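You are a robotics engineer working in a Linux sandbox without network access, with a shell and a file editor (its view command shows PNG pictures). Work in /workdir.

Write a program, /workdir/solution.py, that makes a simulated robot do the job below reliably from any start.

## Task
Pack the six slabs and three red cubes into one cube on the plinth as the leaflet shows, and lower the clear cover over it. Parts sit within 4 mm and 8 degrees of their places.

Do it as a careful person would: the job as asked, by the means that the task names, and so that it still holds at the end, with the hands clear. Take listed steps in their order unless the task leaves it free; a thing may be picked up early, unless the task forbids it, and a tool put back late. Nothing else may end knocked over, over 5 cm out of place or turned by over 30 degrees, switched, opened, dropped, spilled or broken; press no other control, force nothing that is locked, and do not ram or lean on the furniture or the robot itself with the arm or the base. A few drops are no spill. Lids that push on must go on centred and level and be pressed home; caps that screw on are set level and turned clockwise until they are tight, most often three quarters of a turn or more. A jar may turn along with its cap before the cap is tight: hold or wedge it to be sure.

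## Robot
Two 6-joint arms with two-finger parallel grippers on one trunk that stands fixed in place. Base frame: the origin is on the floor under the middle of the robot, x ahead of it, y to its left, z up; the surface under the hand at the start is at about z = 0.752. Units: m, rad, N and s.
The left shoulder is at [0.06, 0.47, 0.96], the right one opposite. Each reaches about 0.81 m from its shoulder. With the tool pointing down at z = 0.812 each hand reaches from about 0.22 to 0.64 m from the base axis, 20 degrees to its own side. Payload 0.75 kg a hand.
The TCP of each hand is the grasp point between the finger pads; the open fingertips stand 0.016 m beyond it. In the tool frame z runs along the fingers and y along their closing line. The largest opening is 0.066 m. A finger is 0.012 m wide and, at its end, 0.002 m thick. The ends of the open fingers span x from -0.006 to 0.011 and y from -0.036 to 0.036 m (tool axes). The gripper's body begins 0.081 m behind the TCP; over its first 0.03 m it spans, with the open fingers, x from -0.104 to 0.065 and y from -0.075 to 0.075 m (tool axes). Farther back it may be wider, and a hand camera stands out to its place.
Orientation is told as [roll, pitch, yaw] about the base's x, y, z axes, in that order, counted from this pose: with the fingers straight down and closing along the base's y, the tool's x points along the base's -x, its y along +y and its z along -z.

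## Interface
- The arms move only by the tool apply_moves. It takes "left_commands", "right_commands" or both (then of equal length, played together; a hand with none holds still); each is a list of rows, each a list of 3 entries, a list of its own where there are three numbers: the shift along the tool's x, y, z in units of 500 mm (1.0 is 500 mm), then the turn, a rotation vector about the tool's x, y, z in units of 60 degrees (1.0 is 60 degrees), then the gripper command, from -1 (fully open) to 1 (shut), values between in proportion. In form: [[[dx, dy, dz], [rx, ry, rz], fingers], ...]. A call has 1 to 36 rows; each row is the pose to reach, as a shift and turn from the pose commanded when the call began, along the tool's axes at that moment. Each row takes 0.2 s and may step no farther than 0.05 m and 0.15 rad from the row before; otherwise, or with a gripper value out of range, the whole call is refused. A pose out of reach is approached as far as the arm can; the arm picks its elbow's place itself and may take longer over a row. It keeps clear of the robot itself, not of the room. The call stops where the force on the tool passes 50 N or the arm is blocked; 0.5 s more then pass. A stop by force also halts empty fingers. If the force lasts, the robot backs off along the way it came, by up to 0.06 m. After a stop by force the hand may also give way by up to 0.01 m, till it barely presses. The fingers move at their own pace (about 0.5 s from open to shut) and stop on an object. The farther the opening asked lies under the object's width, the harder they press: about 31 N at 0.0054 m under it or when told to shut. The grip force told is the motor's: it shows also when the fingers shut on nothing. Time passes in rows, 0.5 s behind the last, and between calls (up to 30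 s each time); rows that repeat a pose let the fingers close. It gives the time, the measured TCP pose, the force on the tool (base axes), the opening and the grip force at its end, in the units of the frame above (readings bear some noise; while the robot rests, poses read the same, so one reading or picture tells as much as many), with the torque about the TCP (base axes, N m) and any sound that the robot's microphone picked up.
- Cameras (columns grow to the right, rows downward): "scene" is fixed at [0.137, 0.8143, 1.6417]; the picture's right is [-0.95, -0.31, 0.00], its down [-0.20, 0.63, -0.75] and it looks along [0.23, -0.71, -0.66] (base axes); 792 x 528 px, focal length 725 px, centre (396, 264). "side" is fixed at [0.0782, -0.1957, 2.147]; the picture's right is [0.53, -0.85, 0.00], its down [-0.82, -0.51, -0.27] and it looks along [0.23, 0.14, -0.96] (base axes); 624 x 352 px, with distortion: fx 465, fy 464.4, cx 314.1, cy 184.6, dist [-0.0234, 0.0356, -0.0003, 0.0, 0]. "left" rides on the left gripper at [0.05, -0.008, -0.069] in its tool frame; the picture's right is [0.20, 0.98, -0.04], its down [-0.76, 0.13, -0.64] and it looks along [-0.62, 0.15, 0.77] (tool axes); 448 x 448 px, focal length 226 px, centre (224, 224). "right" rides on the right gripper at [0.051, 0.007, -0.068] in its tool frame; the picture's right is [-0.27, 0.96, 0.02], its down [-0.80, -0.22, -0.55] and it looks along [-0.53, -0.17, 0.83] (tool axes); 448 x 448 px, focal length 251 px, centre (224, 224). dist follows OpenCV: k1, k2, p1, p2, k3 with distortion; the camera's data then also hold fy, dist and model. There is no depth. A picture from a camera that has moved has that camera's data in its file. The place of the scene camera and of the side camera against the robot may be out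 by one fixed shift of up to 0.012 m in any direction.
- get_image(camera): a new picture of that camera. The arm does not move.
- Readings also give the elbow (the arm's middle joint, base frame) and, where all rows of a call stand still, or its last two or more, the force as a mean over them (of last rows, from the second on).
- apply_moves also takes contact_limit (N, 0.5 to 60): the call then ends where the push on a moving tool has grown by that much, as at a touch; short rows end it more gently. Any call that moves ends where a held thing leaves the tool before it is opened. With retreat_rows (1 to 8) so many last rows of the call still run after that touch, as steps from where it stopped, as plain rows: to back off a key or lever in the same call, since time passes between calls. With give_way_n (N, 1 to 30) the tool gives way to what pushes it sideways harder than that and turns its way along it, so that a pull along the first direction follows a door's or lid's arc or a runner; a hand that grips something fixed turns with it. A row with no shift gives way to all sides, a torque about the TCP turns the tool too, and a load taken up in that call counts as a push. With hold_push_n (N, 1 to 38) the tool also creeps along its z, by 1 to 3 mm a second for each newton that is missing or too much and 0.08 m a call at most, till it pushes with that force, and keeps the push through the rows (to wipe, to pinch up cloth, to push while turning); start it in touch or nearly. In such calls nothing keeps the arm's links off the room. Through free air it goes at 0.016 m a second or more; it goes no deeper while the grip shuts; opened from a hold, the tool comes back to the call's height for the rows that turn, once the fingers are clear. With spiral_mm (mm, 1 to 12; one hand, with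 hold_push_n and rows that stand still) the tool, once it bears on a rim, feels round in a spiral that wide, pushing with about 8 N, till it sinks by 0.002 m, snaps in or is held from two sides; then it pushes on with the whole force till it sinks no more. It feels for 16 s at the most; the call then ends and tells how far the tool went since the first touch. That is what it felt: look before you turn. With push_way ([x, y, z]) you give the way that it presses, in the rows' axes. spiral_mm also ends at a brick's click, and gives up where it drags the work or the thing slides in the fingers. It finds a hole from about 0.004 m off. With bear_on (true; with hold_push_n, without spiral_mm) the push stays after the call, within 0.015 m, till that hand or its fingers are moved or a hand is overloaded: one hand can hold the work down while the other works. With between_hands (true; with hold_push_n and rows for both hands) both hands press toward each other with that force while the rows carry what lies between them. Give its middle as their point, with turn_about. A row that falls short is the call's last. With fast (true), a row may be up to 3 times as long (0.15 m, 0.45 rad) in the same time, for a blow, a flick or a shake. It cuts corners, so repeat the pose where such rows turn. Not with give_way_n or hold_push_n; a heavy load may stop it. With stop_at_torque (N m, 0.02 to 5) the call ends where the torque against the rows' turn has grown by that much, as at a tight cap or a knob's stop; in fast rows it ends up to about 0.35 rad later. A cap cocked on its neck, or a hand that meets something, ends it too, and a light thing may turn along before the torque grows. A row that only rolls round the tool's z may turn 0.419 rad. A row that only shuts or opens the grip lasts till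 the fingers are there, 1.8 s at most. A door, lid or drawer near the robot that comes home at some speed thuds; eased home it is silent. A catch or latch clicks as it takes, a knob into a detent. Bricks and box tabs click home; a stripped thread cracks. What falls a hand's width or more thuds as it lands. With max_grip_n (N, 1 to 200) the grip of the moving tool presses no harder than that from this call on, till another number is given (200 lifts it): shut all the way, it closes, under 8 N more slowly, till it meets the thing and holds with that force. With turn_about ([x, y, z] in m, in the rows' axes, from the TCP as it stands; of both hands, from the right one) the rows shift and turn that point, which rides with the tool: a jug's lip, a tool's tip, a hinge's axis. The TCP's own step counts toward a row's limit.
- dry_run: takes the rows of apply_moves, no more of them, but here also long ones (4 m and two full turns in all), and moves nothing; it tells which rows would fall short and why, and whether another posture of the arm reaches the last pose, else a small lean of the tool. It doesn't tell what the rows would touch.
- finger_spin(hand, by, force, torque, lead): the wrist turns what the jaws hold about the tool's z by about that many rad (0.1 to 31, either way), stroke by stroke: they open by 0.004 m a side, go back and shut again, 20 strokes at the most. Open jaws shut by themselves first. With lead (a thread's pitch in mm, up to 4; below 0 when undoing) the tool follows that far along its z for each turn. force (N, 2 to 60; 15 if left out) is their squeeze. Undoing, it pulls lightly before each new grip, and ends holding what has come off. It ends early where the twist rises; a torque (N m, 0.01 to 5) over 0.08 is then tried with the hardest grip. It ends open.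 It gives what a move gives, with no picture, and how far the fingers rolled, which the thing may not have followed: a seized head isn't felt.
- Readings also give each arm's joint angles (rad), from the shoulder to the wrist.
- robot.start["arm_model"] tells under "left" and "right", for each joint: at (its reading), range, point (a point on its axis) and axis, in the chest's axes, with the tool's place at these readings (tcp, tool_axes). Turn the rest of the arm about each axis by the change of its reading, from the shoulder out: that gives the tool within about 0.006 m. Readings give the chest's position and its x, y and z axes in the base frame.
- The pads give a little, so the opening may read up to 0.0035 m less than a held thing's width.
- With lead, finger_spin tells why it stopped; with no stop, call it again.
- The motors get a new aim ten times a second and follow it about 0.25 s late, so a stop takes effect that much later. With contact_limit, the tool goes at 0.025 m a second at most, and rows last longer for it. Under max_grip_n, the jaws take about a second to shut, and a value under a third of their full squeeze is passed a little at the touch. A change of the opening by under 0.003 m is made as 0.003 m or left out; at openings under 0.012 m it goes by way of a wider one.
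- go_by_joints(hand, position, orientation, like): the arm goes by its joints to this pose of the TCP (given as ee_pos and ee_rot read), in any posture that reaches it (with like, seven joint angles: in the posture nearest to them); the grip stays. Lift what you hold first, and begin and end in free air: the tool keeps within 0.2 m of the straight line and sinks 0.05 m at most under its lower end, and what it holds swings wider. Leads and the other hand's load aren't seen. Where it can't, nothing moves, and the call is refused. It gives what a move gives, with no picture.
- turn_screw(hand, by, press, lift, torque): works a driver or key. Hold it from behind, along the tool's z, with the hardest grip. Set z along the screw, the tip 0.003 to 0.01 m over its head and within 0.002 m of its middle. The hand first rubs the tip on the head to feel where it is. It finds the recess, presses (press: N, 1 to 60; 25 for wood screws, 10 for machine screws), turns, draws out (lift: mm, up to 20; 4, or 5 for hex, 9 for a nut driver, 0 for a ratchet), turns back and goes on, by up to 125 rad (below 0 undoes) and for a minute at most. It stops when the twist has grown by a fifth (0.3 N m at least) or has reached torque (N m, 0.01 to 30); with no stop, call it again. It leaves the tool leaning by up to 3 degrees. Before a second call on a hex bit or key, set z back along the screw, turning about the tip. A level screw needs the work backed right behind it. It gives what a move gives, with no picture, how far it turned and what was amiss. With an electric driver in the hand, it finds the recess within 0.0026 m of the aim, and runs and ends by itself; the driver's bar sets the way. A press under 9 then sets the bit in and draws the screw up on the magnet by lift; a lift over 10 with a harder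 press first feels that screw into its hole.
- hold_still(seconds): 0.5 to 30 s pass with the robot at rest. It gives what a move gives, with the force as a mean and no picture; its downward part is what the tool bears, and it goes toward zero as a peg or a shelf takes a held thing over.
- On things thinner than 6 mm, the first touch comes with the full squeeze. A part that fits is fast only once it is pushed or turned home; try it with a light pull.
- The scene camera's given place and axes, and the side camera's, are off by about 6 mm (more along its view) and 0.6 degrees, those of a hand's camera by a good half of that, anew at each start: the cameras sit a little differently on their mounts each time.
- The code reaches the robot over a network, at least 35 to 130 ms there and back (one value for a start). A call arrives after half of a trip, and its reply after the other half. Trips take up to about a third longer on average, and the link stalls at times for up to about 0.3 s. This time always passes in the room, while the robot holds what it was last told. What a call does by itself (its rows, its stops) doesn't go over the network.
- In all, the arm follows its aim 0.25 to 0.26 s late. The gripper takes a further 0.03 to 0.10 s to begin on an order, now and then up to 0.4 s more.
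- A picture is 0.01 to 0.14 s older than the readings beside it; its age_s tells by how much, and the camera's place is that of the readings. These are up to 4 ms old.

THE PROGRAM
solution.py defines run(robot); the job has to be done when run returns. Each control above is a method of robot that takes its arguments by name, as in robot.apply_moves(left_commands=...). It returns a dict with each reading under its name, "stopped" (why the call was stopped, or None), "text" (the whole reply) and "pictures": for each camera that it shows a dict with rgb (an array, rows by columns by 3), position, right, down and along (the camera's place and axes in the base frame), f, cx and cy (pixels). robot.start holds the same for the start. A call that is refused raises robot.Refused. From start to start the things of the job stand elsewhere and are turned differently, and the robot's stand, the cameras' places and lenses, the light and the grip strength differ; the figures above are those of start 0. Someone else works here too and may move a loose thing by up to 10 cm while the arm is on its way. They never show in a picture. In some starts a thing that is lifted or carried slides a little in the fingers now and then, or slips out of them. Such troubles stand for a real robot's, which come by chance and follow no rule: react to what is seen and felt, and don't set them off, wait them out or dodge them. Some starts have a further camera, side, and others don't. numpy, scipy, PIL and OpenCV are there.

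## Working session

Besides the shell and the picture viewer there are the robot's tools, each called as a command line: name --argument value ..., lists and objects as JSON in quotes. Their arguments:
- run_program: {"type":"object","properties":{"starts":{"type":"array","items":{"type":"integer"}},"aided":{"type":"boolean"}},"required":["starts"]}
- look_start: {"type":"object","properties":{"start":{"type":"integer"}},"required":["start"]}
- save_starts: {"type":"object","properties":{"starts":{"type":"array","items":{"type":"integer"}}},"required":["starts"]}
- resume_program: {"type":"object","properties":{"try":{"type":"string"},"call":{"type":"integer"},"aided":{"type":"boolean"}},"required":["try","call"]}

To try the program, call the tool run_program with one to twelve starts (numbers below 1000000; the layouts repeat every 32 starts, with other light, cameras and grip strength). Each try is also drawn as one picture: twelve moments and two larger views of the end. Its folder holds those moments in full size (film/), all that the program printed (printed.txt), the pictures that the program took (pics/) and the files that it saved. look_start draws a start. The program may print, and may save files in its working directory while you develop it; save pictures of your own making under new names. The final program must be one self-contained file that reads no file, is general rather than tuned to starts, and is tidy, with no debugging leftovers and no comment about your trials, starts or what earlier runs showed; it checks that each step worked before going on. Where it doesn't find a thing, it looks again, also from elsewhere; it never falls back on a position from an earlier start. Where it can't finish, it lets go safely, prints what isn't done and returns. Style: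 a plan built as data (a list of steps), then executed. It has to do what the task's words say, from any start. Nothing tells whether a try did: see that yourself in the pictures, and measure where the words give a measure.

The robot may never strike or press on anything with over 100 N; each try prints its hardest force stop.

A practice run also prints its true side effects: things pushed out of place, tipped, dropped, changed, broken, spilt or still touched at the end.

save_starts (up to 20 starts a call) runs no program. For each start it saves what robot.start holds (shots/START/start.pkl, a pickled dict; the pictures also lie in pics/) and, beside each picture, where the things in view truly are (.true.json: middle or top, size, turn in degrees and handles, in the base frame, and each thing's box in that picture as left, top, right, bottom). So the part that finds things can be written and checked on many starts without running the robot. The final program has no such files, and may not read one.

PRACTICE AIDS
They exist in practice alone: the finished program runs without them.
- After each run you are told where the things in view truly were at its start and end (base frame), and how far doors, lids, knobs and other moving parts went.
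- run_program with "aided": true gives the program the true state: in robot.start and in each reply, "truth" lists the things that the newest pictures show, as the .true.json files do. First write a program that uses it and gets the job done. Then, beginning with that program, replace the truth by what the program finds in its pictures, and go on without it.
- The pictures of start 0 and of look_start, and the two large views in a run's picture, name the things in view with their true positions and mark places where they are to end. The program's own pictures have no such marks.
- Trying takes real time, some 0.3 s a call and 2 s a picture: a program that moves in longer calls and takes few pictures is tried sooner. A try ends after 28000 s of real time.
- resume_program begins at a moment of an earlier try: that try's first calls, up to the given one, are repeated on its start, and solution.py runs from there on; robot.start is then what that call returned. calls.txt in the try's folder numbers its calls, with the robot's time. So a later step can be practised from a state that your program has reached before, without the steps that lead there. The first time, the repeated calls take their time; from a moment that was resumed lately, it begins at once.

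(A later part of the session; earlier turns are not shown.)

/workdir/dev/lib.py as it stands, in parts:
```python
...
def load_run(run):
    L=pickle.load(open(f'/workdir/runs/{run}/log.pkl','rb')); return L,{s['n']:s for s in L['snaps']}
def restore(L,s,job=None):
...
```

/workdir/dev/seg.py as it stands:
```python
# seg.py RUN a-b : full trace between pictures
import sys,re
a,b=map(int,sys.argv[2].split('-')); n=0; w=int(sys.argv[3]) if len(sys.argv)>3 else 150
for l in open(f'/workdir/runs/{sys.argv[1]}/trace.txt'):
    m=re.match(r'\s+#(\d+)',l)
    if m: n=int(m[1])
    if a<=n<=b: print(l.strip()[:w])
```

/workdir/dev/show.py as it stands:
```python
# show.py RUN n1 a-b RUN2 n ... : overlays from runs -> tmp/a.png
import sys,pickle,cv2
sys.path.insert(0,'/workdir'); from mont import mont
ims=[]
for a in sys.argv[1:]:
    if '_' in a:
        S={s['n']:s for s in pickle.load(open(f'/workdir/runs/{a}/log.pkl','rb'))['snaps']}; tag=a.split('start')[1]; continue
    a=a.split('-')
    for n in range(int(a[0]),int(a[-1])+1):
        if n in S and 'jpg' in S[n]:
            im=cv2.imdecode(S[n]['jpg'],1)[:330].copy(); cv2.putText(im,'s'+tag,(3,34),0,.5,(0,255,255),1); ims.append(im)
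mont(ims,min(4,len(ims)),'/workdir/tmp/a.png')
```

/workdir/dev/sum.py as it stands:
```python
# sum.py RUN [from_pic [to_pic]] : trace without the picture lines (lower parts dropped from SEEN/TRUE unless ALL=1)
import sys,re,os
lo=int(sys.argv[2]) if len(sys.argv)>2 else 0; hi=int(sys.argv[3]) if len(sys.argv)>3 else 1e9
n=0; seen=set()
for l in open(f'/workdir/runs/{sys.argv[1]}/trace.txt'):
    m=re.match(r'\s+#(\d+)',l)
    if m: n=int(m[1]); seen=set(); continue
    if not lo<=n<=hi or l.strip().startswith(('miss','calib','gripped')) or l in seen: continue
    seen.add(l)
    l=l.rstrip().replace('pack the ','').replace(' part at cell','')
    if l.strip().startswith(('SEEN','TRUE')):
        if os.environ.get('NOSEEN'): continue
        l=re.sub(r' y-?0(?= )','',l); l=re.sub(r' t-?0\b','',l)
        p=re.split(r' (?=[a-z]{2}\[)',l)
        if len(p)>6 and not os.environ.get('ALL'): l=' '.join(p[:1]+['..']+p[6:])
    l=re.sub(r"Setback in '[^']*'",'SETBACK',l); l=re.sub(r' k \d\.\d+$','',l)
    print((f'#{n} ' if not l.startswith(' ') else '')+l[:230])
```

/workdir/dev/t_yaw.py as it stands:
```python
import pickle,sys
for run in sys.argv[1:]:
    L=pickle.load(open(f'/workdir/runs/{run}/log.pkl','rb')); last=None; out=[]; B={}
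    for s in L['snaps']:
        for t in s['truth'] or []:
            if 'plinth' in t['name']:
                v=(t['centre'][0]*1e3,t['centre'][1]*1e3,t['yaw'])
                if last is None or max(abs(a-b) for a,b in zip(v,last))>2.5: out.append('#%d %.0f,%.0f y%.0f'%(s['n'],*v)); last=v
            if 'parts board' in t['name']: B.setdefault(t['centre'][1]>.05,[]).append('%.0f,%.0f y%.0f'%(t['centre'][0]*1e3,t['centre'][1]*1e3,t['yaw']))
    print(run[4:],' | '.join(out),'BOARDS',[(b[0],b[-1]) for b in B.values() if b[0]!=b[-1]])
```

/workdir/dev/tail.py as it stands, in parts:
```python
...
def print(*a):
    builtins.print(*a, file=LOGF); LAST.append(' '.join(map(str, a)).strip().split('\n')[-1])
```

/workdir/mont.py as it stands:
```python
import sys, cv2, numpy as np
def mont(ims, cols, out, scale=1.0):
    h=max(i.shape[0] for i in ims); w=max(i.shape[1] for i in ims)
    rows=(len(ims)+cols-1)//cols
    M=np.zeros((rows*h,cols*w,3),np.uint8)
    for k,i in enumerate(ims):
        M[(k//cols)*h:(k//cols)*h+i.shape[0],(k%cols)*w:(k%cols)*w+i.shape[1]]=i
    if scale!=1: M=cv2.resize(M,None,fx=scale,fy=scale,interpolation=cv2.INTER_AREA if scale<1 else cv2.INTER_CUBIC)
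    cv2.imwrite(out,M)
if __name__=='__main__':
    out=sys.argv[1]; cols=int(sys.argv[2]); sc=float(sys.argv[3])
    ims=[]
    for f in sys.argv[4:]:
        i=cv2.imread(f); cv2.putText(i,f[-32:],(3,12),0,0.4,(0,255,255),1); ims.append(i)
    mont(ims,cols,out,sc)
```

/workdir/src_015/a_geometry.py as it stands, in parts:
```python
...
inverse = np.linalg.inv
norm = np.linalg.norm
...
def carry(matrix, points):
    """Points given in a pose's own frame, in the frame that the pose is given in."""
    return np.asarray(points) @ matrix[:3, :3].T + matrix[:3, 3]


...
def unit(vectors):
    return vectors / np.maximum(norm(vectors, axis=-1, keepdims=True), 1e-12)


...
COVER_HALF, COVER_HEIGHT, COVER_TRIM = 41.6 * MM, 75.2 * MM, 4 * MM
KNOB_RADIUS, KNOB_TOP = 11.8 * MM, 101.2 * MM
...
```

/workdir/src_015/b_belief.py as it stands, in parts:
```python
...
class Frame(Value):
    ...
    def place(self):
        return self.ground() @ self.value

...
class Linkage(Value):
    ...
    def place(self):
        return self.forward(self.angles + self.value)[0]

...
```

View /workdir/tmp/a.png

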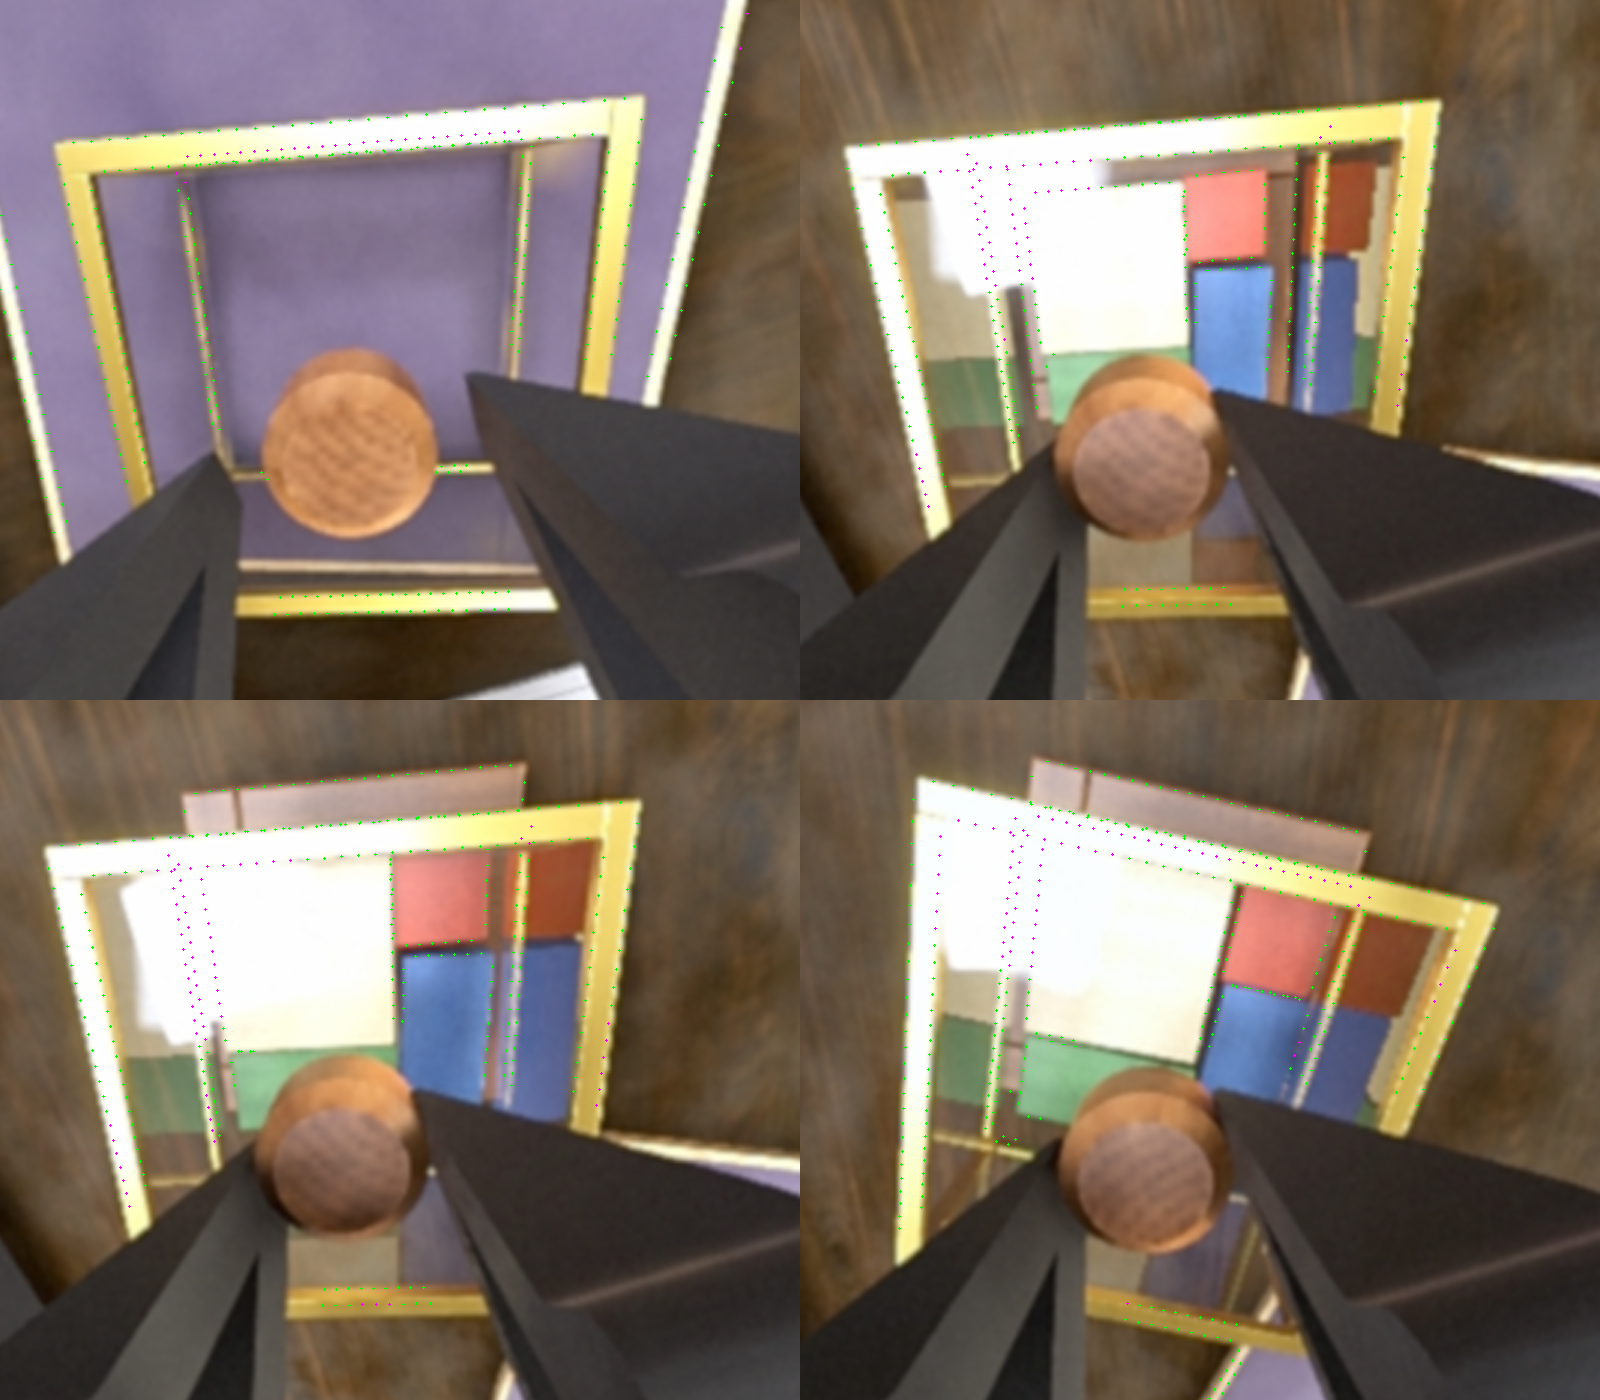

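```bash
cd /workdir/dev && export OPENBLAS_NUM_THREADS=1 && cat > t_held.py <<'E'
from lib import *
# believed (prior at picture n) vs true pose of the held thing relative to the plinth, per carry
def carries(run):
    L,S=load_run(run); j=None; cur=[]; 
    for n in sorted(S):
        s=S[n]; j=restore(L,s,j)
        if j.held is None or j.held.kind=='plinth':
            if cur: yield cur
            cur=[]; continue
        if not s['truth']: continue
        b=j.held; k=j.scene.size.value[0]
        mid=carry(b.place(),(KNOB_TOP/2-COVER_HEIGHT/2)*k*Z*(b.kind=='cover'))
        c=[t for t in s['truth'] if b.kind in t['name']]; p=[t for t in s['truth'] if 'plinth' in t['name']]
        if not c or not p: continue
        c=min(c,key=lambda t:norm(mid-t['centre'])); p=p[0]
        P=j.plinth.place(); e=(np.array(c['centre'])-p['centre']-mid+P[:3,3])
        if norm(e)>.03: continue
        T=j.arm.tool.place(); fw=unit(T[:3,0]*(X+Y)); eye=carry(inverse(b.place()),j.arm.camera.place()[:3,3])
        cur.append(dict(n=n,kind=b.kind,side=j.arm.side[0],e=np.array([e@fw,e@T[:3,1],e[2]])*1e3,lean=np.degrees(np.arcsin(b.value[0,2])),tt=abs((c['tilt']+45)%90-45),bt=np.degrees(np.arccos(abs(b.place()[2,:3]).max())),eye=eye*1e3,rel=(mid-P[:3,3])@P[:3,:3]*1e3))
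if __name__=='__main__':
  for run in sys.argv[1:]:
    for c in carries(run):
        if c[0]['kind'] not in os.environ.get('K','green blue'): continue
        d=c[1:4]
        if len(d)<2: continue
        print(run[2:],'#%d'%c[0]['n'],c[0]['kind'],c[0]['side'],'lean %.0f'%d[-1]['lean'],'eye',d[-1]['eye'][:2].round(),'err',np.median([r['e'] for r in c[1:]],0).round(1),'true tilt',[r['tt'] for r in c[:7]],'bel',[round(r['bt']) for r in c[:7]])
E
python3 t_held.py $(cd ../runs; ls -d 014* 015*) | sort -k6 -n | cut -c1-150
```

```text
4_start41 #118 blue l lean -25 eye [ 11. -74.] err [-0.5  0.4 -0.5] true tilt [0, 0, 0, 0, 0, 0, 1] bel [1, 0, 0, 0, 0, 0, 1]
4_start37 #176 blue l lean -19 eye [-17.  79.] err [-0.4  0.3 -0.9] true tilt [1, 0, 0, 1, 1, 1, 1] bel [0, 0, 0, 0, 0, 0, 1]
4_start32 #148 blue l lean -18 eye [-14.  69.] err [-0.9  0.5 -0.1] true tilt [0, 1, 1, 0, 1, 1, 1] bel [0, 1, 1, 0, 0, 0, 0]
4_start39 #161 blue l lean -18 eye [ 19. -65.] err [ 0.4  0.5 -0.9] true tilt [0, 0, 0, 0, 0, 1, 1] bel [1, 0, 0, 0, 0, 1, 1]
5_start69 #145 blue l lean -18 eye [  9. -70.] err [ 0.  -0.1 -0.6] true tilt [0, 0, 0, 0, 0, 1, 1] bel [0, 0, 0, 0, 0, 1, 1]
5_start71 #193 blue l lean -18 eye [  4. -62.] err [ 0.5  1.1 -0.8] true tilt [2, 1, 0, 0, 1, 1, 1] bel [1, 1, 0, 0, 0, 0, 0]
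4_start40 #121 green l lean -17 eye [-72. -11.] err [4.6 0.6 0.1] true tilt [1, 1, 1] bel [1, 0, 0]
5_start36 #109 green l lean -17 eye [ 16. -65.] err [-0.3 -0.3 -1.7] true tilt [1, 1, 1, 1, 1, 1, 1] bel [0, 0, 0, 0, 0, 0, 0]
5_start42 #209 green l lean -16 eye [-79.  -9.] err [-2.5  0.9 -1.4] true tilt [1, 1, 1] bel [1, 0, 0]
5_start35 #118 green l lean -15 eye [-65. -14.] err [-1.6  0.8 -0.5] true tilt [2, 0, 1] bel [1, 0, 0]
4_start39 #140 green l lean -12 eye [-20.  57.] err [-0.1 -0.6 -1.2] true tilt [1, 1, 1, 1, 1, 1, 1] bel [1, 1, 0, 2, 2, 1, 1]
5_start47 #119 green l lean -12 eye [ 19. -62.] err [-0.4 -0.  -1.2] true tilt [1, 0, 0, 1, 0, 0, 1] bel [0, 1, 1, 2, 1, 1, 0]
4_start45 #111 green l lean -11 eye [ 10. -60.] err [ 0.8  0.5 -0.2] true tilt [1, 1, 0, 0, 0, 0, 1] bel [0, 0, 0, 0, 0, 0, 2]
4_start45 #145 green l lean -11 eye [  9. -66.] err [ 0.3  0.5 -0.3] true tilt [1, 0, 0, 1, 1, 1, 0] bel [0, 0, 0, 0, 0, 1, 0]
5_start35 #128 green l lean -11 eye [ 15. -56.] err [ 0.1  0.1 -0.8] true tilt [1, 1, 0, 0, 0, 0, 0] bel [0, 0, 1, 0, 1, 1, 0]
5_start42 #217 green l lean -11 eye [ 10. -67.] err [ 0.6  0.4 -1.5] true tilt [1, 0, 1, 0, 0, 1, 0] bel [0, 0, 0, 0, 0, 0, 0]
4_start34 #134 green l lean -10 eye [-19.  57.] err [ 0.1 -0.3 -0. ] true tilt [0, 1, 1, 0, 0, 1, 1] bel [1, 0, 0, 0, 0, 1, 2]
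4_start37 #96 green l lean -10 eye [-16.  70.] err [ 0.6  1.1 -0.3] true tilt [1, 1, 1, 1, 1, 1, 1] bel [0, 0, 0, 0, 0, 0, 0]
4_start41 #102 green l lean -10 eye [-10.  56.] err [-0.   0.6 -1.2] true tilt [0, 1, 0, 0, 0, 1, 1] bel [1, 0, 1, 0, 0, 0, 2]
4_start43 #114 green l lean -10 eye [-15.  57.] err [ 0.8  0.9 -1.4] true tilt [0, 0, 0, 0, 0, 1, 1] bel [0, 0, 0, 0, 0, 1, 1]
4_start43 #130 blue l lean -10 eye [-15.  56.] err [-0.1  0.6 -1.1] true tilt [1, 0, 0, 1, 1, 1, 1] bel [1, 0, 0, 0, 0, 0, 1]
5_start36 #127 blue l lean -10 eye [-16.  56.] err [ 0.5  0.5 -0.5] true tilt [0, 1, 1, 0, 0, 1, 1] bel [0, 1, 1, 0, 0, 0, 1]
5_start46 #104 green l lean -10 eye [-13.  67.] err [-0.4  0.8 -0.5] true tilt [1, 1, 0, 0, 0, 1, 1] bel [0, 0, 0, 0, 0, 1, 2]
5_start46 #65 green l lean -10 eye [ 13. -73.] err [ 0.6  0.1 -0.4] true tilt [0, 1, 1, 0, 0, 1] bel [0, 0, 0, 0, 0, 0]
5_start47 #139 blue l lean -10 eye [-18.  62.] err [ 0.5 -0.3 -1.1] true tilt [1, 0, 1, 1, 1, 0, 0] bel [0, 0, 0, 0, 0, 1, 1]
5_start47 #70 green l lean -10 eye [-18.  63.] err [ 1.1  0.2 -0.4] true tilt [0, 1, 1, 0, 0, 0, 1] bel [0, 0, 0, 0, 0, 0, 0]
5_start66 #107 green l lean -10 eye [-9. 61.] err [-0.6  0.2 -0.3] true tilt [1, 1, 2, 1, 1, 1, 1] bel [1, 1, 1, 0, 0, 1, 1]
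5_start66 #126 blue l lean -10 eye [-10.  61.] err [ 0.3 -0.1  0.4] true tilt [0, 0, 1, 1, 1, 1, 1] bel [0, 0, 0, 0, 0, 1, 1]
5_start69 #77 green l lean -10 eye [-9. 66.] err [ 0.7  0.2 -1.1] true tilt [0, 0, 0, 0, 0, 0, 0] bel [0, 0, 0, 0, 0, 0, 0]
5_start71 #129 green l lean -10 eye [-6. 52.] err [ 3.9 -0.4 -0.4] true tilt [1, 1, 1, 1, 2, 2, 2] bel [1, 1, 0, 1, 1, 2, 1]
5_start75 #117 blue l lean -10 eye [ 12. -58.] err [ 0.1  0.2 -0.8] true tilt [1, 1, 0, 1, 1, 1, 1] bel [0, 1, 0, 0, 0, 0, 1]
4_start38 #106 green l lean -9 eye [-21.  51.] err [ 0.3  0.6 -1.7] true tilt [0, 1, 1, 1, 2, 2, 2] bel [1, 0, 1, 0, 0, 1, 1]
5_start33 #128 green l lean -9 eye [ 10. -62.] err [-0.1 -0.  -1.2] true tilt [0, 1, 1, 1, 1, 1, 1] bel [0, 0, 0, 0, 0, 1, 1]
4_start44 #174 blue l lean -7 eye [-8. 52.] err [-0.3  0.2 -1.1] true tilt [2, 1, 1, 1, 1, 1, 1] bel [1, 0, 0, 0, 1, 1, 0]
5_start33 #84 blue l lean -1 eye [-9. 54.] err [ 0.3 -0.3 -1.2] true tilt [1, 1, 1, 1, 1, 1, 1] bel [0, 0, 0, 0, 2, 2, 2]
4_start34 #108 blue l lean 0 eye [-19.  43.] err [-0.  -0.7 -0.3] true tilt [1, 1, 1, 0, 0, 0, 0] bel [1, 0, 0, 1, 1, 2, 2]
4_start37 #110 blue l lean -0 eye [ 19. -57.] err [-0.  -0.  -0.7] true tilt [1, 0, 1, 1, 1, 1, 1] bel [0, 1, 0, 0, 0, 2, 2]
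4_start39 #104 blue l lean 0 eye [ 19. -46.] err [ 0.5 -0.1 -1.6] true tilt [0, 0, 0, 0, 0] bel [0, 0, 0, 0, 0]
4_start39 #89 green l lean -0 eye [ 20. -47.] err [ 0.1 -0.7 -0.8] true tilt [1, 0, 0, 0, 0, 1, 2] bel [0, 0, 0, 0, 0, 1, 0]
4_start43 #79 blue l lean 0 eye [-15.  52.] err [-0.5  0.3 -1.7] true tilt [0, 0, 0, 1, 1] bel [0, 0, 0, 0, 0]
5_start35 #73 green l lean 0 eye [ 15. -44.] err [ 0.   0.2 -1. ] true tilt [0, 0, 0, 1, 1, 1, 1] bel [0, 0, 0, 0, 0, 0, 0]
5_start35 #91 blue l lean 0 eye [ 15. -45.] err [ 0.5 -0.3 -0.6] true tilt [2, 1, 1, 1, 1, 1, 1] bel [1, 0, 0, 0, 0, 1, 2]
5_start36 #69 green l lean 0 eye [ 15. -46.] err [-0.9 -0.7 -1.1] true tilt [0, 1, 1, 0, 0, 0] bel [1, 0, 0, 0, 0, 0]
5_start42 #174 green l lean 0 eye [-11.  57.] err [ 0.1  0.1 -1. ] true tilt [0, 0, 1, 0, 0, 0] bel [0, 1, 0, 0, 1, 1]
5_start69 #90 blue l lean 0 eye [  8. -51.] err [ 0.1 -0.4 -0.6] true tilt [1, 0, 0, 0, 1, 1, 1] bel [0, 0, 0, 0, 0, 0, 0]
5_start71 #101 blue l lean -0 eye [-6. 45.] err [ 0.3  0.3 -1.5] true tilt [1, 0, 0, 1, 1, 1, 1] bel [0, 0, 0, 0, 1, 1, 1]
5_start71 #156 green r lean 0 eye [-46.   9.] err [-1.2  0.8 -1.3] true tilt [1, 1, 1] bel [0, 0, 0]
5_start75 #103 green l lean 0 eye [-11.  50.] err [-0.1 -0.4 -1.1] true tilt [1, 0, 0, 0, 0, 1, 1] bel [1, 0, 0, 0, 0, 1, 1]
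5_start76 #82 blue l lean -0 eye [-18.  50.] err [-0.1 -0.1 -1.1] true tilt [1, 1, 1, 1, 1, 1, 1] bel [0, 0, 0, 0, 0, 1, 0]
4_start34 #91 green l lean 1 eye [-18.  43.] err [ 0.1 -0.3 -0.6] true tilt [1, 0, 0, 0, 1, 0, 0] bel [0, 0, 0, 0, 0, 1, 1]
4_start37 #160 blue l lean 1 eye [ 17. -46.] err [-0.9  1.7 16.4] true tilt [0, 0, 1, 20, 20, 19, 19] bel [1, 1, 5, 0, 0, 0, 0]
4_start41 #58 green l lean 1 eye [ 12. -45.] err [-0.1 -0.2 -0.9] true tilt [0, 1, 0, 1, 1, 1, 1] bel [0, 0, 0, 0, 0, 0, 0]
5_start33 #67 green l lean 1 eye [-10.  49.] err [-0.1  0.4 -1.1] true tilt [1, 0, 1, 1, 1, 1, 1] bel [1, 0, 0, 0, 0, 0, 0]
5_start36 #81 blue l lean 1 eye [ 16. -43.] err [ 0.8 -1.1 -1.1] true tilt [0, 0, 1, 1, 1, 1, 1] bel [0, 0, 0, 0, 1, 2, 2]
5_start42 #186 blue l lean 1 eye [ 12. -54.] err [-0.6 -0.2 -2.6] true tilt [1, 1, 2, 2, 2, 2] bel [0, 0, 0, 0, 0, 1]
5_start46 #118 blue l lean 1 eye [ 15. -54.] err [-0.6 -0.3 -0.5] true tilt [1, 1, 1, 1, 1, 1, 1] bel [0, 0, 0, 0, 0, 1, 1]
5_start47 #83 blue l lean 1 eye [ 19. -46.] err [ 0.2 -0.4 -0. ] true tilt [1, 1, 1, 1, 1, 1, 1] bel [0, 0, 0, 0, 0, 1, 1]
5_start66 #67 green l lean 1 eye [ 11. -49.] err [ 0.1 -0.1 -1.1] true tilt [1, 1, 0, 1, 1, 1, 1] bel [0, 0, 0, 1, 1, 1, 0]
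5_start66 #81 blue l lean 1 eye [-10.  49.] err [ 0.1 -0.  -0.7] true tilt [1, 0, 0, 1, 1, 1, 2] bel [1, 0, 0, 1, 0, 1, 0]
5_start71 #176 green r lean 1 eye [ -8. -46.] err [ 1.7 -0.2 -0.8] true tilt [0, 0, 0, 1, 1, 1, 1] bel [0, 1, 0, 0, 0, 1, 1]
5_start75 #66 green l lean 1 eye [ 12. -50.] err [-0.5  0.7 -1.2] true tilt [0, 0, 0, 0, 0, 0] bel [0, 0, 0, 0, 1, 0]
5_start75 #78 blue l lean 1 eye [-13.  55.] err [-0.  -0.3 -1.7] true tilt [1, 0, 0, 1, 1, 1] bel [0, 0, 0, 0, 0, 0]
5_start46 #77 blue l lean 2 eye [ 15. -54.] err [ 0.9  0.5 -0.9] true tilt [0, 0, 0, 1, 1, 1, 2] bel [0, 0, 0, 0, 0, 1, 0]
5_start35 #144 blue l lean 6 eye [ 13. -42.] err [ 0.7 -1.1 -0.3] true tilt [5, 1, 1, 1, 1, 0, 0] bel [1, 0, 1, 0, 1, 1, 1]
4_start32 #133 green l lean 8 eye [-15.  38.] err [-0.6 -0.8 -0. ] true tilt [3, 0, 0, 0, 0, 1, 1] bel [0, 0, 0, 0, 1, 0, 0]
4_start34 #150 blue l lean 9 eye [-17.  34.] err [ 0.3 -0.2  0.7] true tilt [1, 0, 1, 1, 1, 1, 1] bel [1, 0, 0, 1, 1, 1, 1]
5_start77 #166 blue l lean 9 eye [-17.  30.] err [ 0.7 -0.1 12.5] true tilt [1, 1, 1] bel [1, 0, 0]
4_start37 #146 green l lean 10 eye [ 17. -44.] err [-0.1 -0.3 -1.3] true tilt [1, 0, 0, 0, 0, 1, 1] bel [0, 0, 0, 0, 0, 1, 1]
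4_start38 #123 blue l lean 10 eye [ 20. -33.] err [ 0.8 -0.9 -0.6] true tilt [1, 0, 0, 1, 2, 2, 2] bel [1, 0, 0, 0, 0, 0, 2]
4_start40 #129 green l lean 10 eye [-10.  40.] err [-0.1  0.  -0.6] true tilt [1, 0, 0, 1, 0, 0, 0] bel [0, 0, 0, 1, 0, 0, 0]
4_start40 #147 blue l lean 10 eye [-9. 42.] err [-0.1 -0.2  0.1] true tilt [0, 0, 0, 0, 0, 2, 2] bel [0, 0, 0, 0, 2, 2, 2]
4_start40 #67 green l lean 10 eye [ 10. -34.] err [ 0.1 -0.4 -0.6] true tilt [1, 0, 0, 0, 0, 0, 0] bel [0, 0, 0, 0, 0, 0, 0]
4_start40 #85 blue l lean 10 eye [ 10. -37.] err [ 0.5 -0.6 -0.9] true tilt [0, 1, 1, 1, 2, 2, 0] bel [0, 0, 0, 0, 1, 1, 0]
4_start43 #62 green l lean 10 eye [ 15. -33.] err [-0.1  0.4 -1.2] true tilt [0, 1, 1, 0, 0, 0, 0] bel [0, 0, 0, 0, 0, 0, 1]
5_start33 #149 blue l lean 10 eye [ 10. -39.] err [ 1.  -0.9 -0.2] true tilt [0, 1, 1, 1, 1, 1, 1] bel [0, 0, 0, 0, 1, 1, 1]
5_start69 #128 green l lean 10 eye [-9. 38.] err [ 0.  -0.2 -1.3] true tilt [0, 0, 0, 0, 0, 0, 0] bel [0, 0, 0, 0, 0, 1, 0]
5_start77 #152 green l lean 10 eye [-17.  29.] err [0.1 0.2 0.2] true tilt [1, 1, 1, 1, 1, 1, 1] bel [0, 1, 0, 0, 0, 0, 0]
4_start41 #76 blue l lean 11 eye [-10.  30.] err [ 0.6 -0.1 -0.9] true tilt [1, 0, 0, 1, 1, 1, 1] bel [0, 0, 0, 0, 0, 0, 1]
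4_start44 #134 blue l lean 11 eye [  8. -32.] err [ 0.4  0.6 -1. ] true tilt [0, 1, 1, 0, 1, 1, 1] bel [0, 0, 0, 0, 1, 1, 1]
5_start71 #79 green l lean 11 eye [  7. -30.] err [ 0.4 -0.  -1.5] true tilt [1, 0, 0, 0, 0, 0, 0] bel [0, 0, 0, 0, 0, 0, 0]
4_start32 #96 blue l lean 12 eye [ 15. -33.] err [-0.2 -0.5 -0. ] true tilt [1, 0, 0, 1, 1, 1, 1] bel [1, 0, 0, 0, 0, 1, 1]
5_start76 #63 green l lean 15 eye [-18.  25.] err [ 0.1 -0.2 -0.6] true tilt [3, 0, 0, 1, 1, 1, 1] bel [0, 0, 0, 1, 0, 0, 1]
5_start33 #111 green l lean 16 eye [-10.  22.] err [-0.2  0.1 -0.6] true tilt [1, 1, 1, 1, 1, 1, 1] bel [0, 0, 0, 1, 1, 1, 1]
4_start32 #69 green l lean 18 eye [-15.  23.] err [-0.   0.1 -0.1] true tilt [1, 0, 0, 0, 0, 1, 1] bel [0, 0, 0, 0, 0, 0, 1]
4_start37 #137 green l lean 18 eye [27. 18.] err [-0.4  2.8 -1.1] true tilt [1, 0, 0] bel [0, 0, 0]
4_start44 #120 green l lean 18 eye [-8. 24.] err [ 0.4 -0.2 -1.2] true tilt [1, 1, 0, 0, 0, 0, 1] bel [0, 0, 0, 0, 1, 1, 0]
4_start44 #161 green l lean 18 eye [  8. -21.] err [ 0.5 -1.2 -0.5] true tilt [1, 1, 1, 1, 1, 1, 1] bel [0, 0, 1, 0, 0, 1, 1]
5_start76 #112 green l lean 18 eye [ 17. -22.] err [ 4.7 -0.6  0.1] true tilt [1, 1, 0, 0, 0, 1, 1] bel [0, 0, 0, 0, 0, 0, 1]
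5_start69 #119 green l lean 19 eye [22.  9.] err [-1.5 -0.8 -0.2] true tilt [1, 1, 1] bel [0, 1, 1]
5_start42 #232 blue l lean 25 eye [  8. -12.] err [0.7 0.2 0.3] true tilt [1, 1, 1, 1, 1, 1, 1] bel [0, 0, 0, 1, 1, 0, 0]
4_start32 #125 green l lean 27 eye [ 8. 15.] err [-2.   1.9 -0.5] true tilt [1, 2, 2] bel [0, 0, 0]
```

```bash
cd /workdir && python3 dev/sum.py 015_start36 140 | cut -c1-260; python3 dev/seg.py 015_start36 188-210 140 | grep -v '^#'; python3 dev/sum.py 015_start69 45 | cut -c1-200
```

```text
  SEEN [356.2 20.6] .. cr[0.6 -0.2 0.8] gr[0.9 -0.1 -0.2] t1 bl[0.4 -0.8 0.2]
  TRUE [355.0 20.0] .. cr[-0.6 0.2 0.0] gr[0.1 0.6 -0.3] bl[-0.6 0.1 -0.3] y1
#140 STEP red (2, 2, 2) call 410
  grip left red [492.1 312.9 765.3] lean 0 0 w [22.9 36.9] cost 0.0
  SEEN [356.9 20.1] .. cr[-1.2 -0.0 0.9] gr[-0.7 -0.3 -0.1] t1 bl[-0.5 -0.9 0.4] re[-0.0 1.4 0.3]
  TRUE [355.0 20.0] .. cr[-1.6 -0.2 0.0] y1 gr[0.1 0.6 -0.3] bl[-0.6 0.1 -0.3] y1 re[-1.0 1.8 0.0] y-1
#155 STEP lower the cover over the cube call 450
  grip right cover [571.0 -163.7 789.4] lean 10 10 w [22.9 36.9] cost 0.4
  SEEN [356.7 20.5] .. cr[-1.4 -0.2 0.9] gr[-0.8 -0.9 -0.0] t1 bl[-0.6 -0.4 0.9] re[-0.6 0.3 0.4] y-1 co[-1.8 0.2 -0.3] y1 t1
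  TRUE [355.0 20.0] .. cr[-1.6 -0.1 0.1] y1 gr[-0.6 -0.7 -0.3] y1 bl[-0.6 0.1 -0.3] y1 re[-1.3 -0.3 0.1] y1 co[-1.9 -0.6 0.3] y1
#187 STEP push the plinth back to where it stood call 526
   shove right cover [53.7 26.8  0. ] -4.973799594155086 0.012 [ 38.8  16.8 -90.6]
   stopped stopped in row 4 (right hand): the held thing left the tool; the commanded pose is now the measured one
  SEEN [395.4 46.7] .. cr[-1.5 -0.6 0.9] gr[-0.5 -1.0 -0.0] t1 bl[-1.0 -0.4 0.8] y-1 re[-0.8 -0.4 0.3] co[-1.9 -0.4 -0.7] y1 t2
  TRUE [390.0 47.0] .. cr[2.1 -1.0 0.1] y1 gr[3.4 -1.2 -0.3] y1 bl[2.4 -0.4 -0.3] y1 re[2.3 -0.8 0.1] y1 co[1.8 -2.6 0.3] y1
#192 STEP push the plinth back to where it stood call 547
   shove right cover [42. 18.  0.] -4.999420247858247 0.012 [ 38.6  17.2 -90.6]
   stopped stopped in row 3 (right hand): the held thing left the tool; the commanded pose is now the measured one
  SEEN [422.9 66.4] .. cr[-1.4 -0.5 0.8] gr[-0.2 -0.9 -0.0] t1 bl[-0.8 -0.0 0.8] y-1 re[-1.1 -0.2 0.3] y-1 co[-1.5 -1.3 -0.2]
  TRUE [417.0 66.0] .. cr[2.6 0.1 0.0] y1 gr[3.6 -0.4 -0.3] y1 bl[3.5 0.4 -0.3] y1 re[2.5 0.9 0.0] y1 co[2.2 -0.3 0.3] y1
#197 STEP centre the cover call 569
  grip left cover [421.2 65.7 803.9] lean 0 0 w [22.9 36.9] cost 0.3
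  SEEN [422.2 66.5] .. cr[-0.8 -0.3 0.8] gr[0.3 -0.2 -0.0] t1 bl[-0.6 -0.2 0.8] y-1 re[-1.4 -0.5 0.3] y-1 co[-0.8 1.2 0.4] t1
  TRUE [417.0 66.0] .. cr[2.6 0.1 0.0] y1 gr[3.2 0.6 -0.3] y1 bl[3.2 1.3 -0.3] y1 re[2.5 0.9 0.0] y1 co[2.2 2.8 0.3] y1
#209 The cube is packed and covered.
miss [-0.1 -1.4 -3.0] [-1.3 0.7 0.2]
miss [-0.8 1.3 2.1] [-0.6 0.6 0.6]
stopped stopped in row 4 (right hand): the held thing left the tool; the commanded pose is now the measured one
SEEN [395.4 46.7] cr[0.3 -0.6 0.7] y-0 t0 re[0.4 -0.3 0.2] y0 t0 re[0.0 0.0 0.0] y0 t0 gr[0.3 0.3 0.5] y0 t0 bl[0.3 -0.8 0.4] y0 t0 cr[-1.5 
TRUE [390.0 47.0] cr[0.4 -0.4 -0.4] y0 t0 re[1.2 -0.2 -0.4] y0 t0 re[2.2 -0.4 0.3] y1 t0 gr[0.3 -0.8 -0.0] y0 t0 bl[0.1 -0.9 -0.0] y1 t0 cr[
STEP push the plinth back to where it stood call 547 k 0.970
shove right cover [42. 18.  0.] -4.999420247858247 0.012 [ 38.6  17.2 -90.6]
miss [0.7 0.3 -5.2] [-1.7 -0.2 0.4]
miss [-0.2 -0.1 -1.3] [-1.9 -0.3 0.3]
stopped stopped in row 3 (right hand): the held thing left the tool; the commanded pose is now the measured one
SEEN [422.9 66.4] cr[0.3 -0.5 0.7] y-0 t0 re[0.4 -0.3 0.2] y0 t0 re[0.0 -0.0 -0.0] y-0 t0 gr[0.3 0.3 0.5] y0 t0 bl[0.3 -0.8 0.4] y0 t0 cr[-1
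TRUE [417.0 66.0] cr[0.3 0.8 -0.4] y1 t0 re[1.3 0.4 -0.4] y1 t0 re[1.9 0.6 0.3] y1 t0 gr[0.6 0.7 -0.0] y1 t0 bl[0.6 -0.1 -0.0] y1 t0 cr[2.6 
STEP centre the cover call 569 k 0.970
grip left cover [421.2 65.7 803.9] lean 0 0 w [22.9 36.9] cost 0.3
miss [0.6 -0.5 -0.7] [0.0 0.2 -0.1]
miss [-0.9 0.4 -0.1] [-0.1 0.1 0.2]
gripped [22.9 22.4]
miss [1.7 0.8 -0.2] [-0.7 0.7 -0.2] held [4.7 -0.2 62.8] [0.3 -0.8]
miss [1.7 0.8 -0.2] [-0.6 0.7 -0.2] held [4.7 -0.2 62.8] [0.3 -0.7]
miss [1.8 1.1 -0.4] [0.0 0.5 -0.1] held [4.7 -0.5 62.6] [0.3 -0.1]
miss [1.8 1.1 -0.5] [0.1 0.5 -0.1] held [4.7 -0.5 62.6] [0.3 -0.1]
miss [1.7 1.1 -0.5] [0.2 0.5 -0.1] held [4.7 -0.5 62.6] [0.3 -0.0]
miss [1.7 1.2 -0.6] [0.4 0.5 -0.2] held [4.9 -0.5 62.5] [0.1 -0.0]
SEEN [422.2 66.5] cr[0.3 -0.5 0.7] y-0 t0 re[0.4 -0.3 0.2] y0 t0 re[0.0 0.0 0.0] y-0 t0 gr[0.3 0.3 0.5] y0 t0 bl[0.3 -0.8 0.4] y0 t0 cr[-0.8
TRUE [417.0 66.0] cr[0.3 0.8 -0.4] y1 t0 re[1.3 0.4 -0.4] y1 t0 re[1.9 0.6 0.3] y1 t0 gr[0.6 0.7 -0.0] y1 t0 bl[0.6 -0.1 -0.0] y1 t0 cr[2.6 
The cube is packed and covered.
  SEEN [334.0 -14.9] cr[0.6 -0.4 0.7] re[1.1 -0.1 0.2]
  TRUE [331.0 -15.0] cr[0.5 -0.8 0.1] re[-0.0 0.6 0.1]
#61 STEP red (1, 1, 1) call 200
  grip left red [371.7 97.4 765.4] lean 0 -0 w [22.4 36.4] cost 0.0
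  SEEN [334.3 -14.9] cr[0.5 -0.6 0.7] re[1.0 -0.3 0.2] re[-0.6 0.8 -0.0] y1
  TRUE [331.0 -15.0] cr[0.5 -0.8 0.1] re[-0.0 0.6 0.1] re[-0.3 1.0 0.3]
#73 STEP green (1, 2, 0) call 232
  grip left green [555.6 113.6 776.3] lean 10 -10 w [45.1 59.1] cost 0.4
  SEEN [334.4 -15.2] cr[0.3 -0.8 0.7] re[0.8 -0.3 0.3] re[-0.7 -0.3 0.5] gr[-1.7 -0.9 0.2]
  TRUE [331.0 -15.0] cr[0.5 -0.9 0.1] re[-0.1 0.6 0.1] re[-1.0 -0.3 0.4] y-1 gr[-0.9 -1.0 -0.3]
#86 STEP blue (0, 1, 0) call 267
  grip left blue [456.9 182.4 777.2] lean 0 -0 w [45.1 59.1] cost 0.1
  SEEN [337.3 -19.6] cr[0.3 -0.3 0.7] re[0.5 -0.3 0.4] re[-0.1 -0.5 0.8] t1 gr[0.3 -0.3 0.4] bl[0.2 -0.3 0.2]
  TRUE [334.0 -19.0] cr[0.5 -0.9 0.1] re[1.2 -0.1 0.1] re[0.3 -1.0 0.4] gr[1.0 -0.4 -0.3] bl[1.0 -0.9 -0.3]
#103 STEP cream (0, 1, 2) call 313
  grip right cream [390.3 -290.3 766.5] lean 0 -0 w [45.0 59.0] cost 0.3
  SEEN [337.4 -19.3] .. cr[0.0 -1.4 0.5]
  TRUE [334.0 -19.0] .. cr[0.3 -2.0 -0.3]
#115 STEP green (0, 0, 1) call 346
  no grip
  grip left green [526.9 42.5 776.9] lean 18 18 w [22.3 36.3] cost 1.1
#123 STEP green (0, 0, 1) call 377
  grip left green [309.6 300.7 766.0] lean 10 10 w [45.0 59.0] cost 0.3
  SEEN [337.6 -19.6] .. cr[0.1 -1.5 0.8] gr[-0.5 -3.6 0.3] y1
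  TRUE [334.0 -19.0] .. cr[0.3 -2.0 -0.3] gr[0.1 -3.4 0.1]
#137 STEP green (0, 0, 1) call 414
   shove right green [0.9 3.3 0. ] -0.5979080746405369 0.015 [  6.9  25.  -96.6]
  SEEN [337.6 -19.6] .. cr[-0.1 -0.5 0.7] gr[-0.9 -0.0 0.7]
  TRUE [334.0 -19.0] .. cr[0.1 -1.1 -0.3] gr[-0.7 -0.5 0.1]
#141 STEP blue (2, 0, 1) call 431
  grip left blue [453.4 122.7 777.2] lean 18 -18 w [45.0 59.0] cost 0.9
  SEEN [337.5 -19.6] .. cr[0.0 -0.1 0.8] gr[-0.7 -0.1 0.8] bl[0.5 0.1 0.2]
  TRUE [334.0 -19.0] .. cr[-0.2 -0.1 -0.3] y1 gr[-0.7 -0.5 0.1] bl[0.3 0.2 0.1] y1
#154 STEP red (2, 2, 2) call 465
  grip left red [390.1 149.6 765.9] lean 10 10 w [22.3 36.3] cost 0.1
  SEEN [338.0 -19.7] .. cr[-0.7 -0.0 0.8] gr[-1.1 0.1 0.8] bl[0.3 0.2 0.1] re[0.5 -0.2 0.3]
  TRUE [334.0 -19.0] .. cr[-0.2 -0.1 -0.3] y1 gr[-0.7 -0.5 0.1] bl[0.3 0.2 0.1] re[1.1 -0.3 -0.3]
#166 STEP lower the cover over the cube call 500
  grip right cover [515.6 -191.5 789.0] lean 0 -0 w [22.3 36.3] cost 0.3
  SEEN [338.1 -19.6] .. cr[-0.3 -0.3 0.8] gr[-0.6 0.4 0.9] bl[0.3 0.2 0.2] re[0.4 -0.5 0.9] co[-0.4 -1.3 0.6] t1
  TRUE [334.0 -19.0] .. cr[0.1 -1.0 -0.3] gr[-0.7 -0.5 0.1] bl[0.5 -0.7 0.1] re[1.1 -0.3 -0.3] co[1.5 -1.6 -0.1]
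#190 STEP push the plinth back to where it stood call 557
   shove left cover [ 58.1 -15.1   0. ] 3.307414934684254 0.012 [ 25.3  -5.5 -96.6]
  SEEN [379.8 -29.5] .. cr[0.7 -0.7 0.8] gr[0.2 -0.3 0.9] bl[0.0 -0.3 0.2] y-1 re[0.1 -0.7 0.9] co[2.0 -1.9 0.7] y-1 t1
  TRUE [376.0 -29.0] .. cr[0.9 -0.8 -0.3] gr[1.3 -0.8 0.1] bl[1.2 0.4 0.1] re[1.2 -0.5 -0.3] co[3.1 -1.9 -0.1]
#194 STEP push the plinth back to where it stood call 576
   shove left cover [ 57.3 -17.9   0. ] 4.999933258827467 0.012 [ 32.2 -11.6 -94. ]
  SEEN [416.6 -47.0] .. cr[0.3 0.6 0.8] gr[-1.0 0.1 0.8] bl[1.8 -0.4 0.2] y-1 re[0.5 -0.1 1.0] co[1.0 1.6 0.5] y-2 t1
  TRUE [412.0 -47.0] .. cr[0.9 0.9 -0.3] y-1 gr[-0.4 0.3 0.1] y-1 bl[0.5 0.3 0.1] y-1 re[1.1 0.2 -0.3] y-1 co[1.4 1.4 -0.1] y-1
#198 STEP push the plinth back to where it stood call 594
   shove right cover [ 57.9 -15.8   0. ] 4.999956859548069 0.012 [ 38.2 -32.2 -86.6]
  SEEN [442.1 -69.9] .. cr[1.1 -0.2 0.8] gr[0.6 0.5 0.8] bl[0.7 0.3 0.2] y-1 re[0.3 -0.3 1.0] t1 co[3.6 1.3 0.6] t2
  TRUE [438.0 -70.0] .. cr[1.0 -0.0 -0.3] gr[1.4 0.4 0.1] bl[1.5 0.2 0.1] re[1.1 -0.2 -0.3] co[2.6 1.5 -0.1]
#202 STEP push the plinth back to where it stood call 614
   shove right cover [36.  6.  0.] 4.999329045128793 0.012 [ 32.3  11.2 -94. ]
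   stopped stopped in row 2 (right hand): the held thing left the tool; the commanded pose is now the measured one
  SEEN [468.4 -60.7] .. cr[2.0 0.3 0.8] gr[2.0 1.0 0.8] bl[1.5 0.6 0.3] re[1.4 0.0 1.0] t1 co[0.4 -0.6 0.1]
  TRUE [464.0 -61.0] .. cr[3.0 1.2 -0.3] gr[3.3 0.7 0.1] bl[2.5 1.7 0.1] re[2.8 1.3 -0.3] co[1.4 -0.4 -0.2]
#206 STEP centre the cover call 633
  grip right cover [468.6 -61.5 801.7] lean 10 10 w [22.3 36.3] cost 0.1
  SEEN [467.9 -60.6] .. cr[2.3 0.4 0.8] gr[2.3 1.1 0.8] bl[1.9 1.0 0.3] re[1.6 0.2 1.1] co[1.8 -0.9 0.2] t3
  TRUE [464.0 -61.0] .. cr[2.1 0.7 -0.3] gr[3.3 0.7 0.1] bl[2.5 1.7 0.1] re[1.9 0.8 -0.3] co[0.5 -0.9 -0.2] y1
#221 The cube is packed and covered.
```

```bash
cd /workdir && python3 dev/seg.py 015_start36 188-209 150 | grep '^#'; python3 dev/show.py 015_start36 187 189 190 191 192 194 195 196 197 206 208 209; python3 dev/t_yaw.py $(cd runs; ls -d 015*) | sed 's/#[0-9][0-9] [^|]*| //g'
```

```text
#188 c531 r k13 pl1/7 co4/6 bo1/9
#189 c533 r k13 pl1/8 co3/6 bo0/9
#190 c543 r k13 bl5/9 gr6/9 pl2/5 co7/9 cr5/9 re4/9 bo7/9 bo3/9
#191 c545 r k13 bl4/7 gr6/9 pl0/4 co6/7 cr4/9 re4/8 bo7/9 | bl4/7 gr6/9 co6/7 cr4/9 re4/9 bo7/9
#192 c547 r k13 bl7/7 gr6/9 pl3/5 co7/9 cr5/9 re6/9 bo5/9 | bl7/8 gr6/9 co7/8 cr5/9 re6/9 bo5/9
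#193 c553 r k13 pl1/8 co4/7 bo0/9
#194 c555 r k13 pl1/7 co4/4 bo0/9 | pl1/7 bo0/9
#195 c565 r k13 bl3/9 gr6/9 pl2/4 co7/9 cr4/9 bo7/9 bo4/9 | bl3/9 gr6/9 co7/9 cr4/9 bo7/9 bo4/9
#196 c567 r k13 bl3/9 gr4/7 pl1/4 co6/9 cr4/9 re3/9 bo6/9 | bl3/9 gr4/8 co6/9 cr4/9 re3/9 bo6/9
#197 c569 r k13 bl7/7 gr6/9 pl3/4 co7/9 cr5/9 re7/8 bo6/9 | bl7/7 gr6/9 co7/9 cr5/9 re7/8 bo6/9
#198 c574 l k13 bl4/9 gr8/9 pl1/1 co6/9 cr7/9 re5/6 bo4/9 bo2/9 | bl4/9 gr8/9 co6/9 cr7/9 re5/6 bo4/9 bo2/9
#199 c577 l k13 bl1/9 gr6/7 pl1/1 co5/9 cr6/9 re2/3 bo2/9 bo1/9 | bl1/9 gr6/7 co5/9 cr6/9 bo2/9 bo1/9
#200 c579 l k13 gr5/7 pl1/1 co4/9 cr5/9 bo1/9 bo0/9 | gr5/7 co4/9 cr5/9 bo1/9 bo0/9
#201 c581 l k13 gr6/7 pl1/1 co4/9 cr5/9 bo2/9 bo1/7 | gr6/7 co4/9 cr5/9 bo2/8 bo1/8
#202 c583 l k13 gr6/7 pl1/1 co4/9 cr5/9 bo2/9 bo1/8 | gr6/7 co4/9 cr5/9 bo2/8 bo1/8
#203 c585 l k13 gr6/7 pl1/1 co4/9 cr5/9 bo2/8 bo1/8 | gr6/7 co4/9 cr5/9 bo2/8 bo1/8
#204 c587 l k13 gr6/7 pl1/1 co4/9 cr5/9 bo2/8 bo1/8 | gr6/7 co4/9 cr5/9 bo2/8 bo1/8
#205 c589 l k13 gr6/8 pl1/1 co4/9 cr5/9 bo2/8 bo1/8 | gr6/8 co4/9 cr5/9 bo2/8 bo1/8
#206 c591 l k13 gr6/8 pl1/1 co4/9 cr5/9 bo2/8 bo1/8 | gr6/8 co4/9 cr5/9 bo2/8 bo1/8
#207 c598 l k13 bl5/9 gr10/8 pl2/6 co6/9 cr8/9 re5/6 bo4/9 bo2/9
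#208 c600 l k13 bl4/7 gr5/8 pl2/4 co7/7 cr7/9 re7/7 bo1/9 bo7/9 | bl4/7 gr5/8 co7/7 cr7/9 re7/7 bo1/9 bo7/9
#209 c602 l k13 bl8/7 gr5/8 pl2/3 co7/8 cr6/8 re10/8 bo3/9 | bl8/7 gr5/8 co7/8 cr6/8 re10/9 bo3/9
start33 #1 482,-20 y168 | #90 362,5 y167 BOARDS []
start35 #1 408,-40 y-165 | #207 383,-23 y-167 BOARDS [('475,-223 y-94', '475,-222 y-94')]
start36 #1 454,68 y67 | #190 390,47 y73 | #195 417,66 y72 BOARDS []
start42 #1 442,-15 y-48 | #140 365,21 y-42 | #147 369,25 y-40 | #151 372,27 y-39 | #191 375,26 y-37 | #287 385,15 y-39 | #291 394,8 y-39 | #295 401,3 y-40 | #299 407,-2 y-36 | #303 416,-10 y-37 BOARDS []
start46 #1 410,30 y36 | #173 379,26 y39 BOARDS []
start47 #1 519,11 y23 | #210 455,36 y18 | #211 470,26 y19 | #215 503,16 y20 BOARDS [('482,214 y-93', '483,214 y-93')]
start66 #1 392,46 y-13 | #190 362,33 y-11 BOARDS []
start69 #1 491,-54 y-13 | #192 376,-29 y-25 | #196 412,-47 y-44 | #200 438,-70 y-31 | #204 464,-61 y-30 BOARDS []
start71 #1 465,23 y-68 | #260 398,25 y-67 | #264 435,38 y-67 BOARDS []
start75 #1 506,101 y-178 | #195 373,63 y-169 | #199 422,70 y-174 | #203 468,72 y-169 | #207 482,87 y-173 BOARDS []
start76 #1 404,-31 y2 | #115 350,13 y-2 | #120 349,16 y-3 BOARDS []
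start77 #9 498,-55 y97 | #126 326,-26 y103 | #238 424,-38 y57 | #242 472,-54 y61 | #251 475,-53 y61 | #259 479,-51 y62 BOARDS []
```

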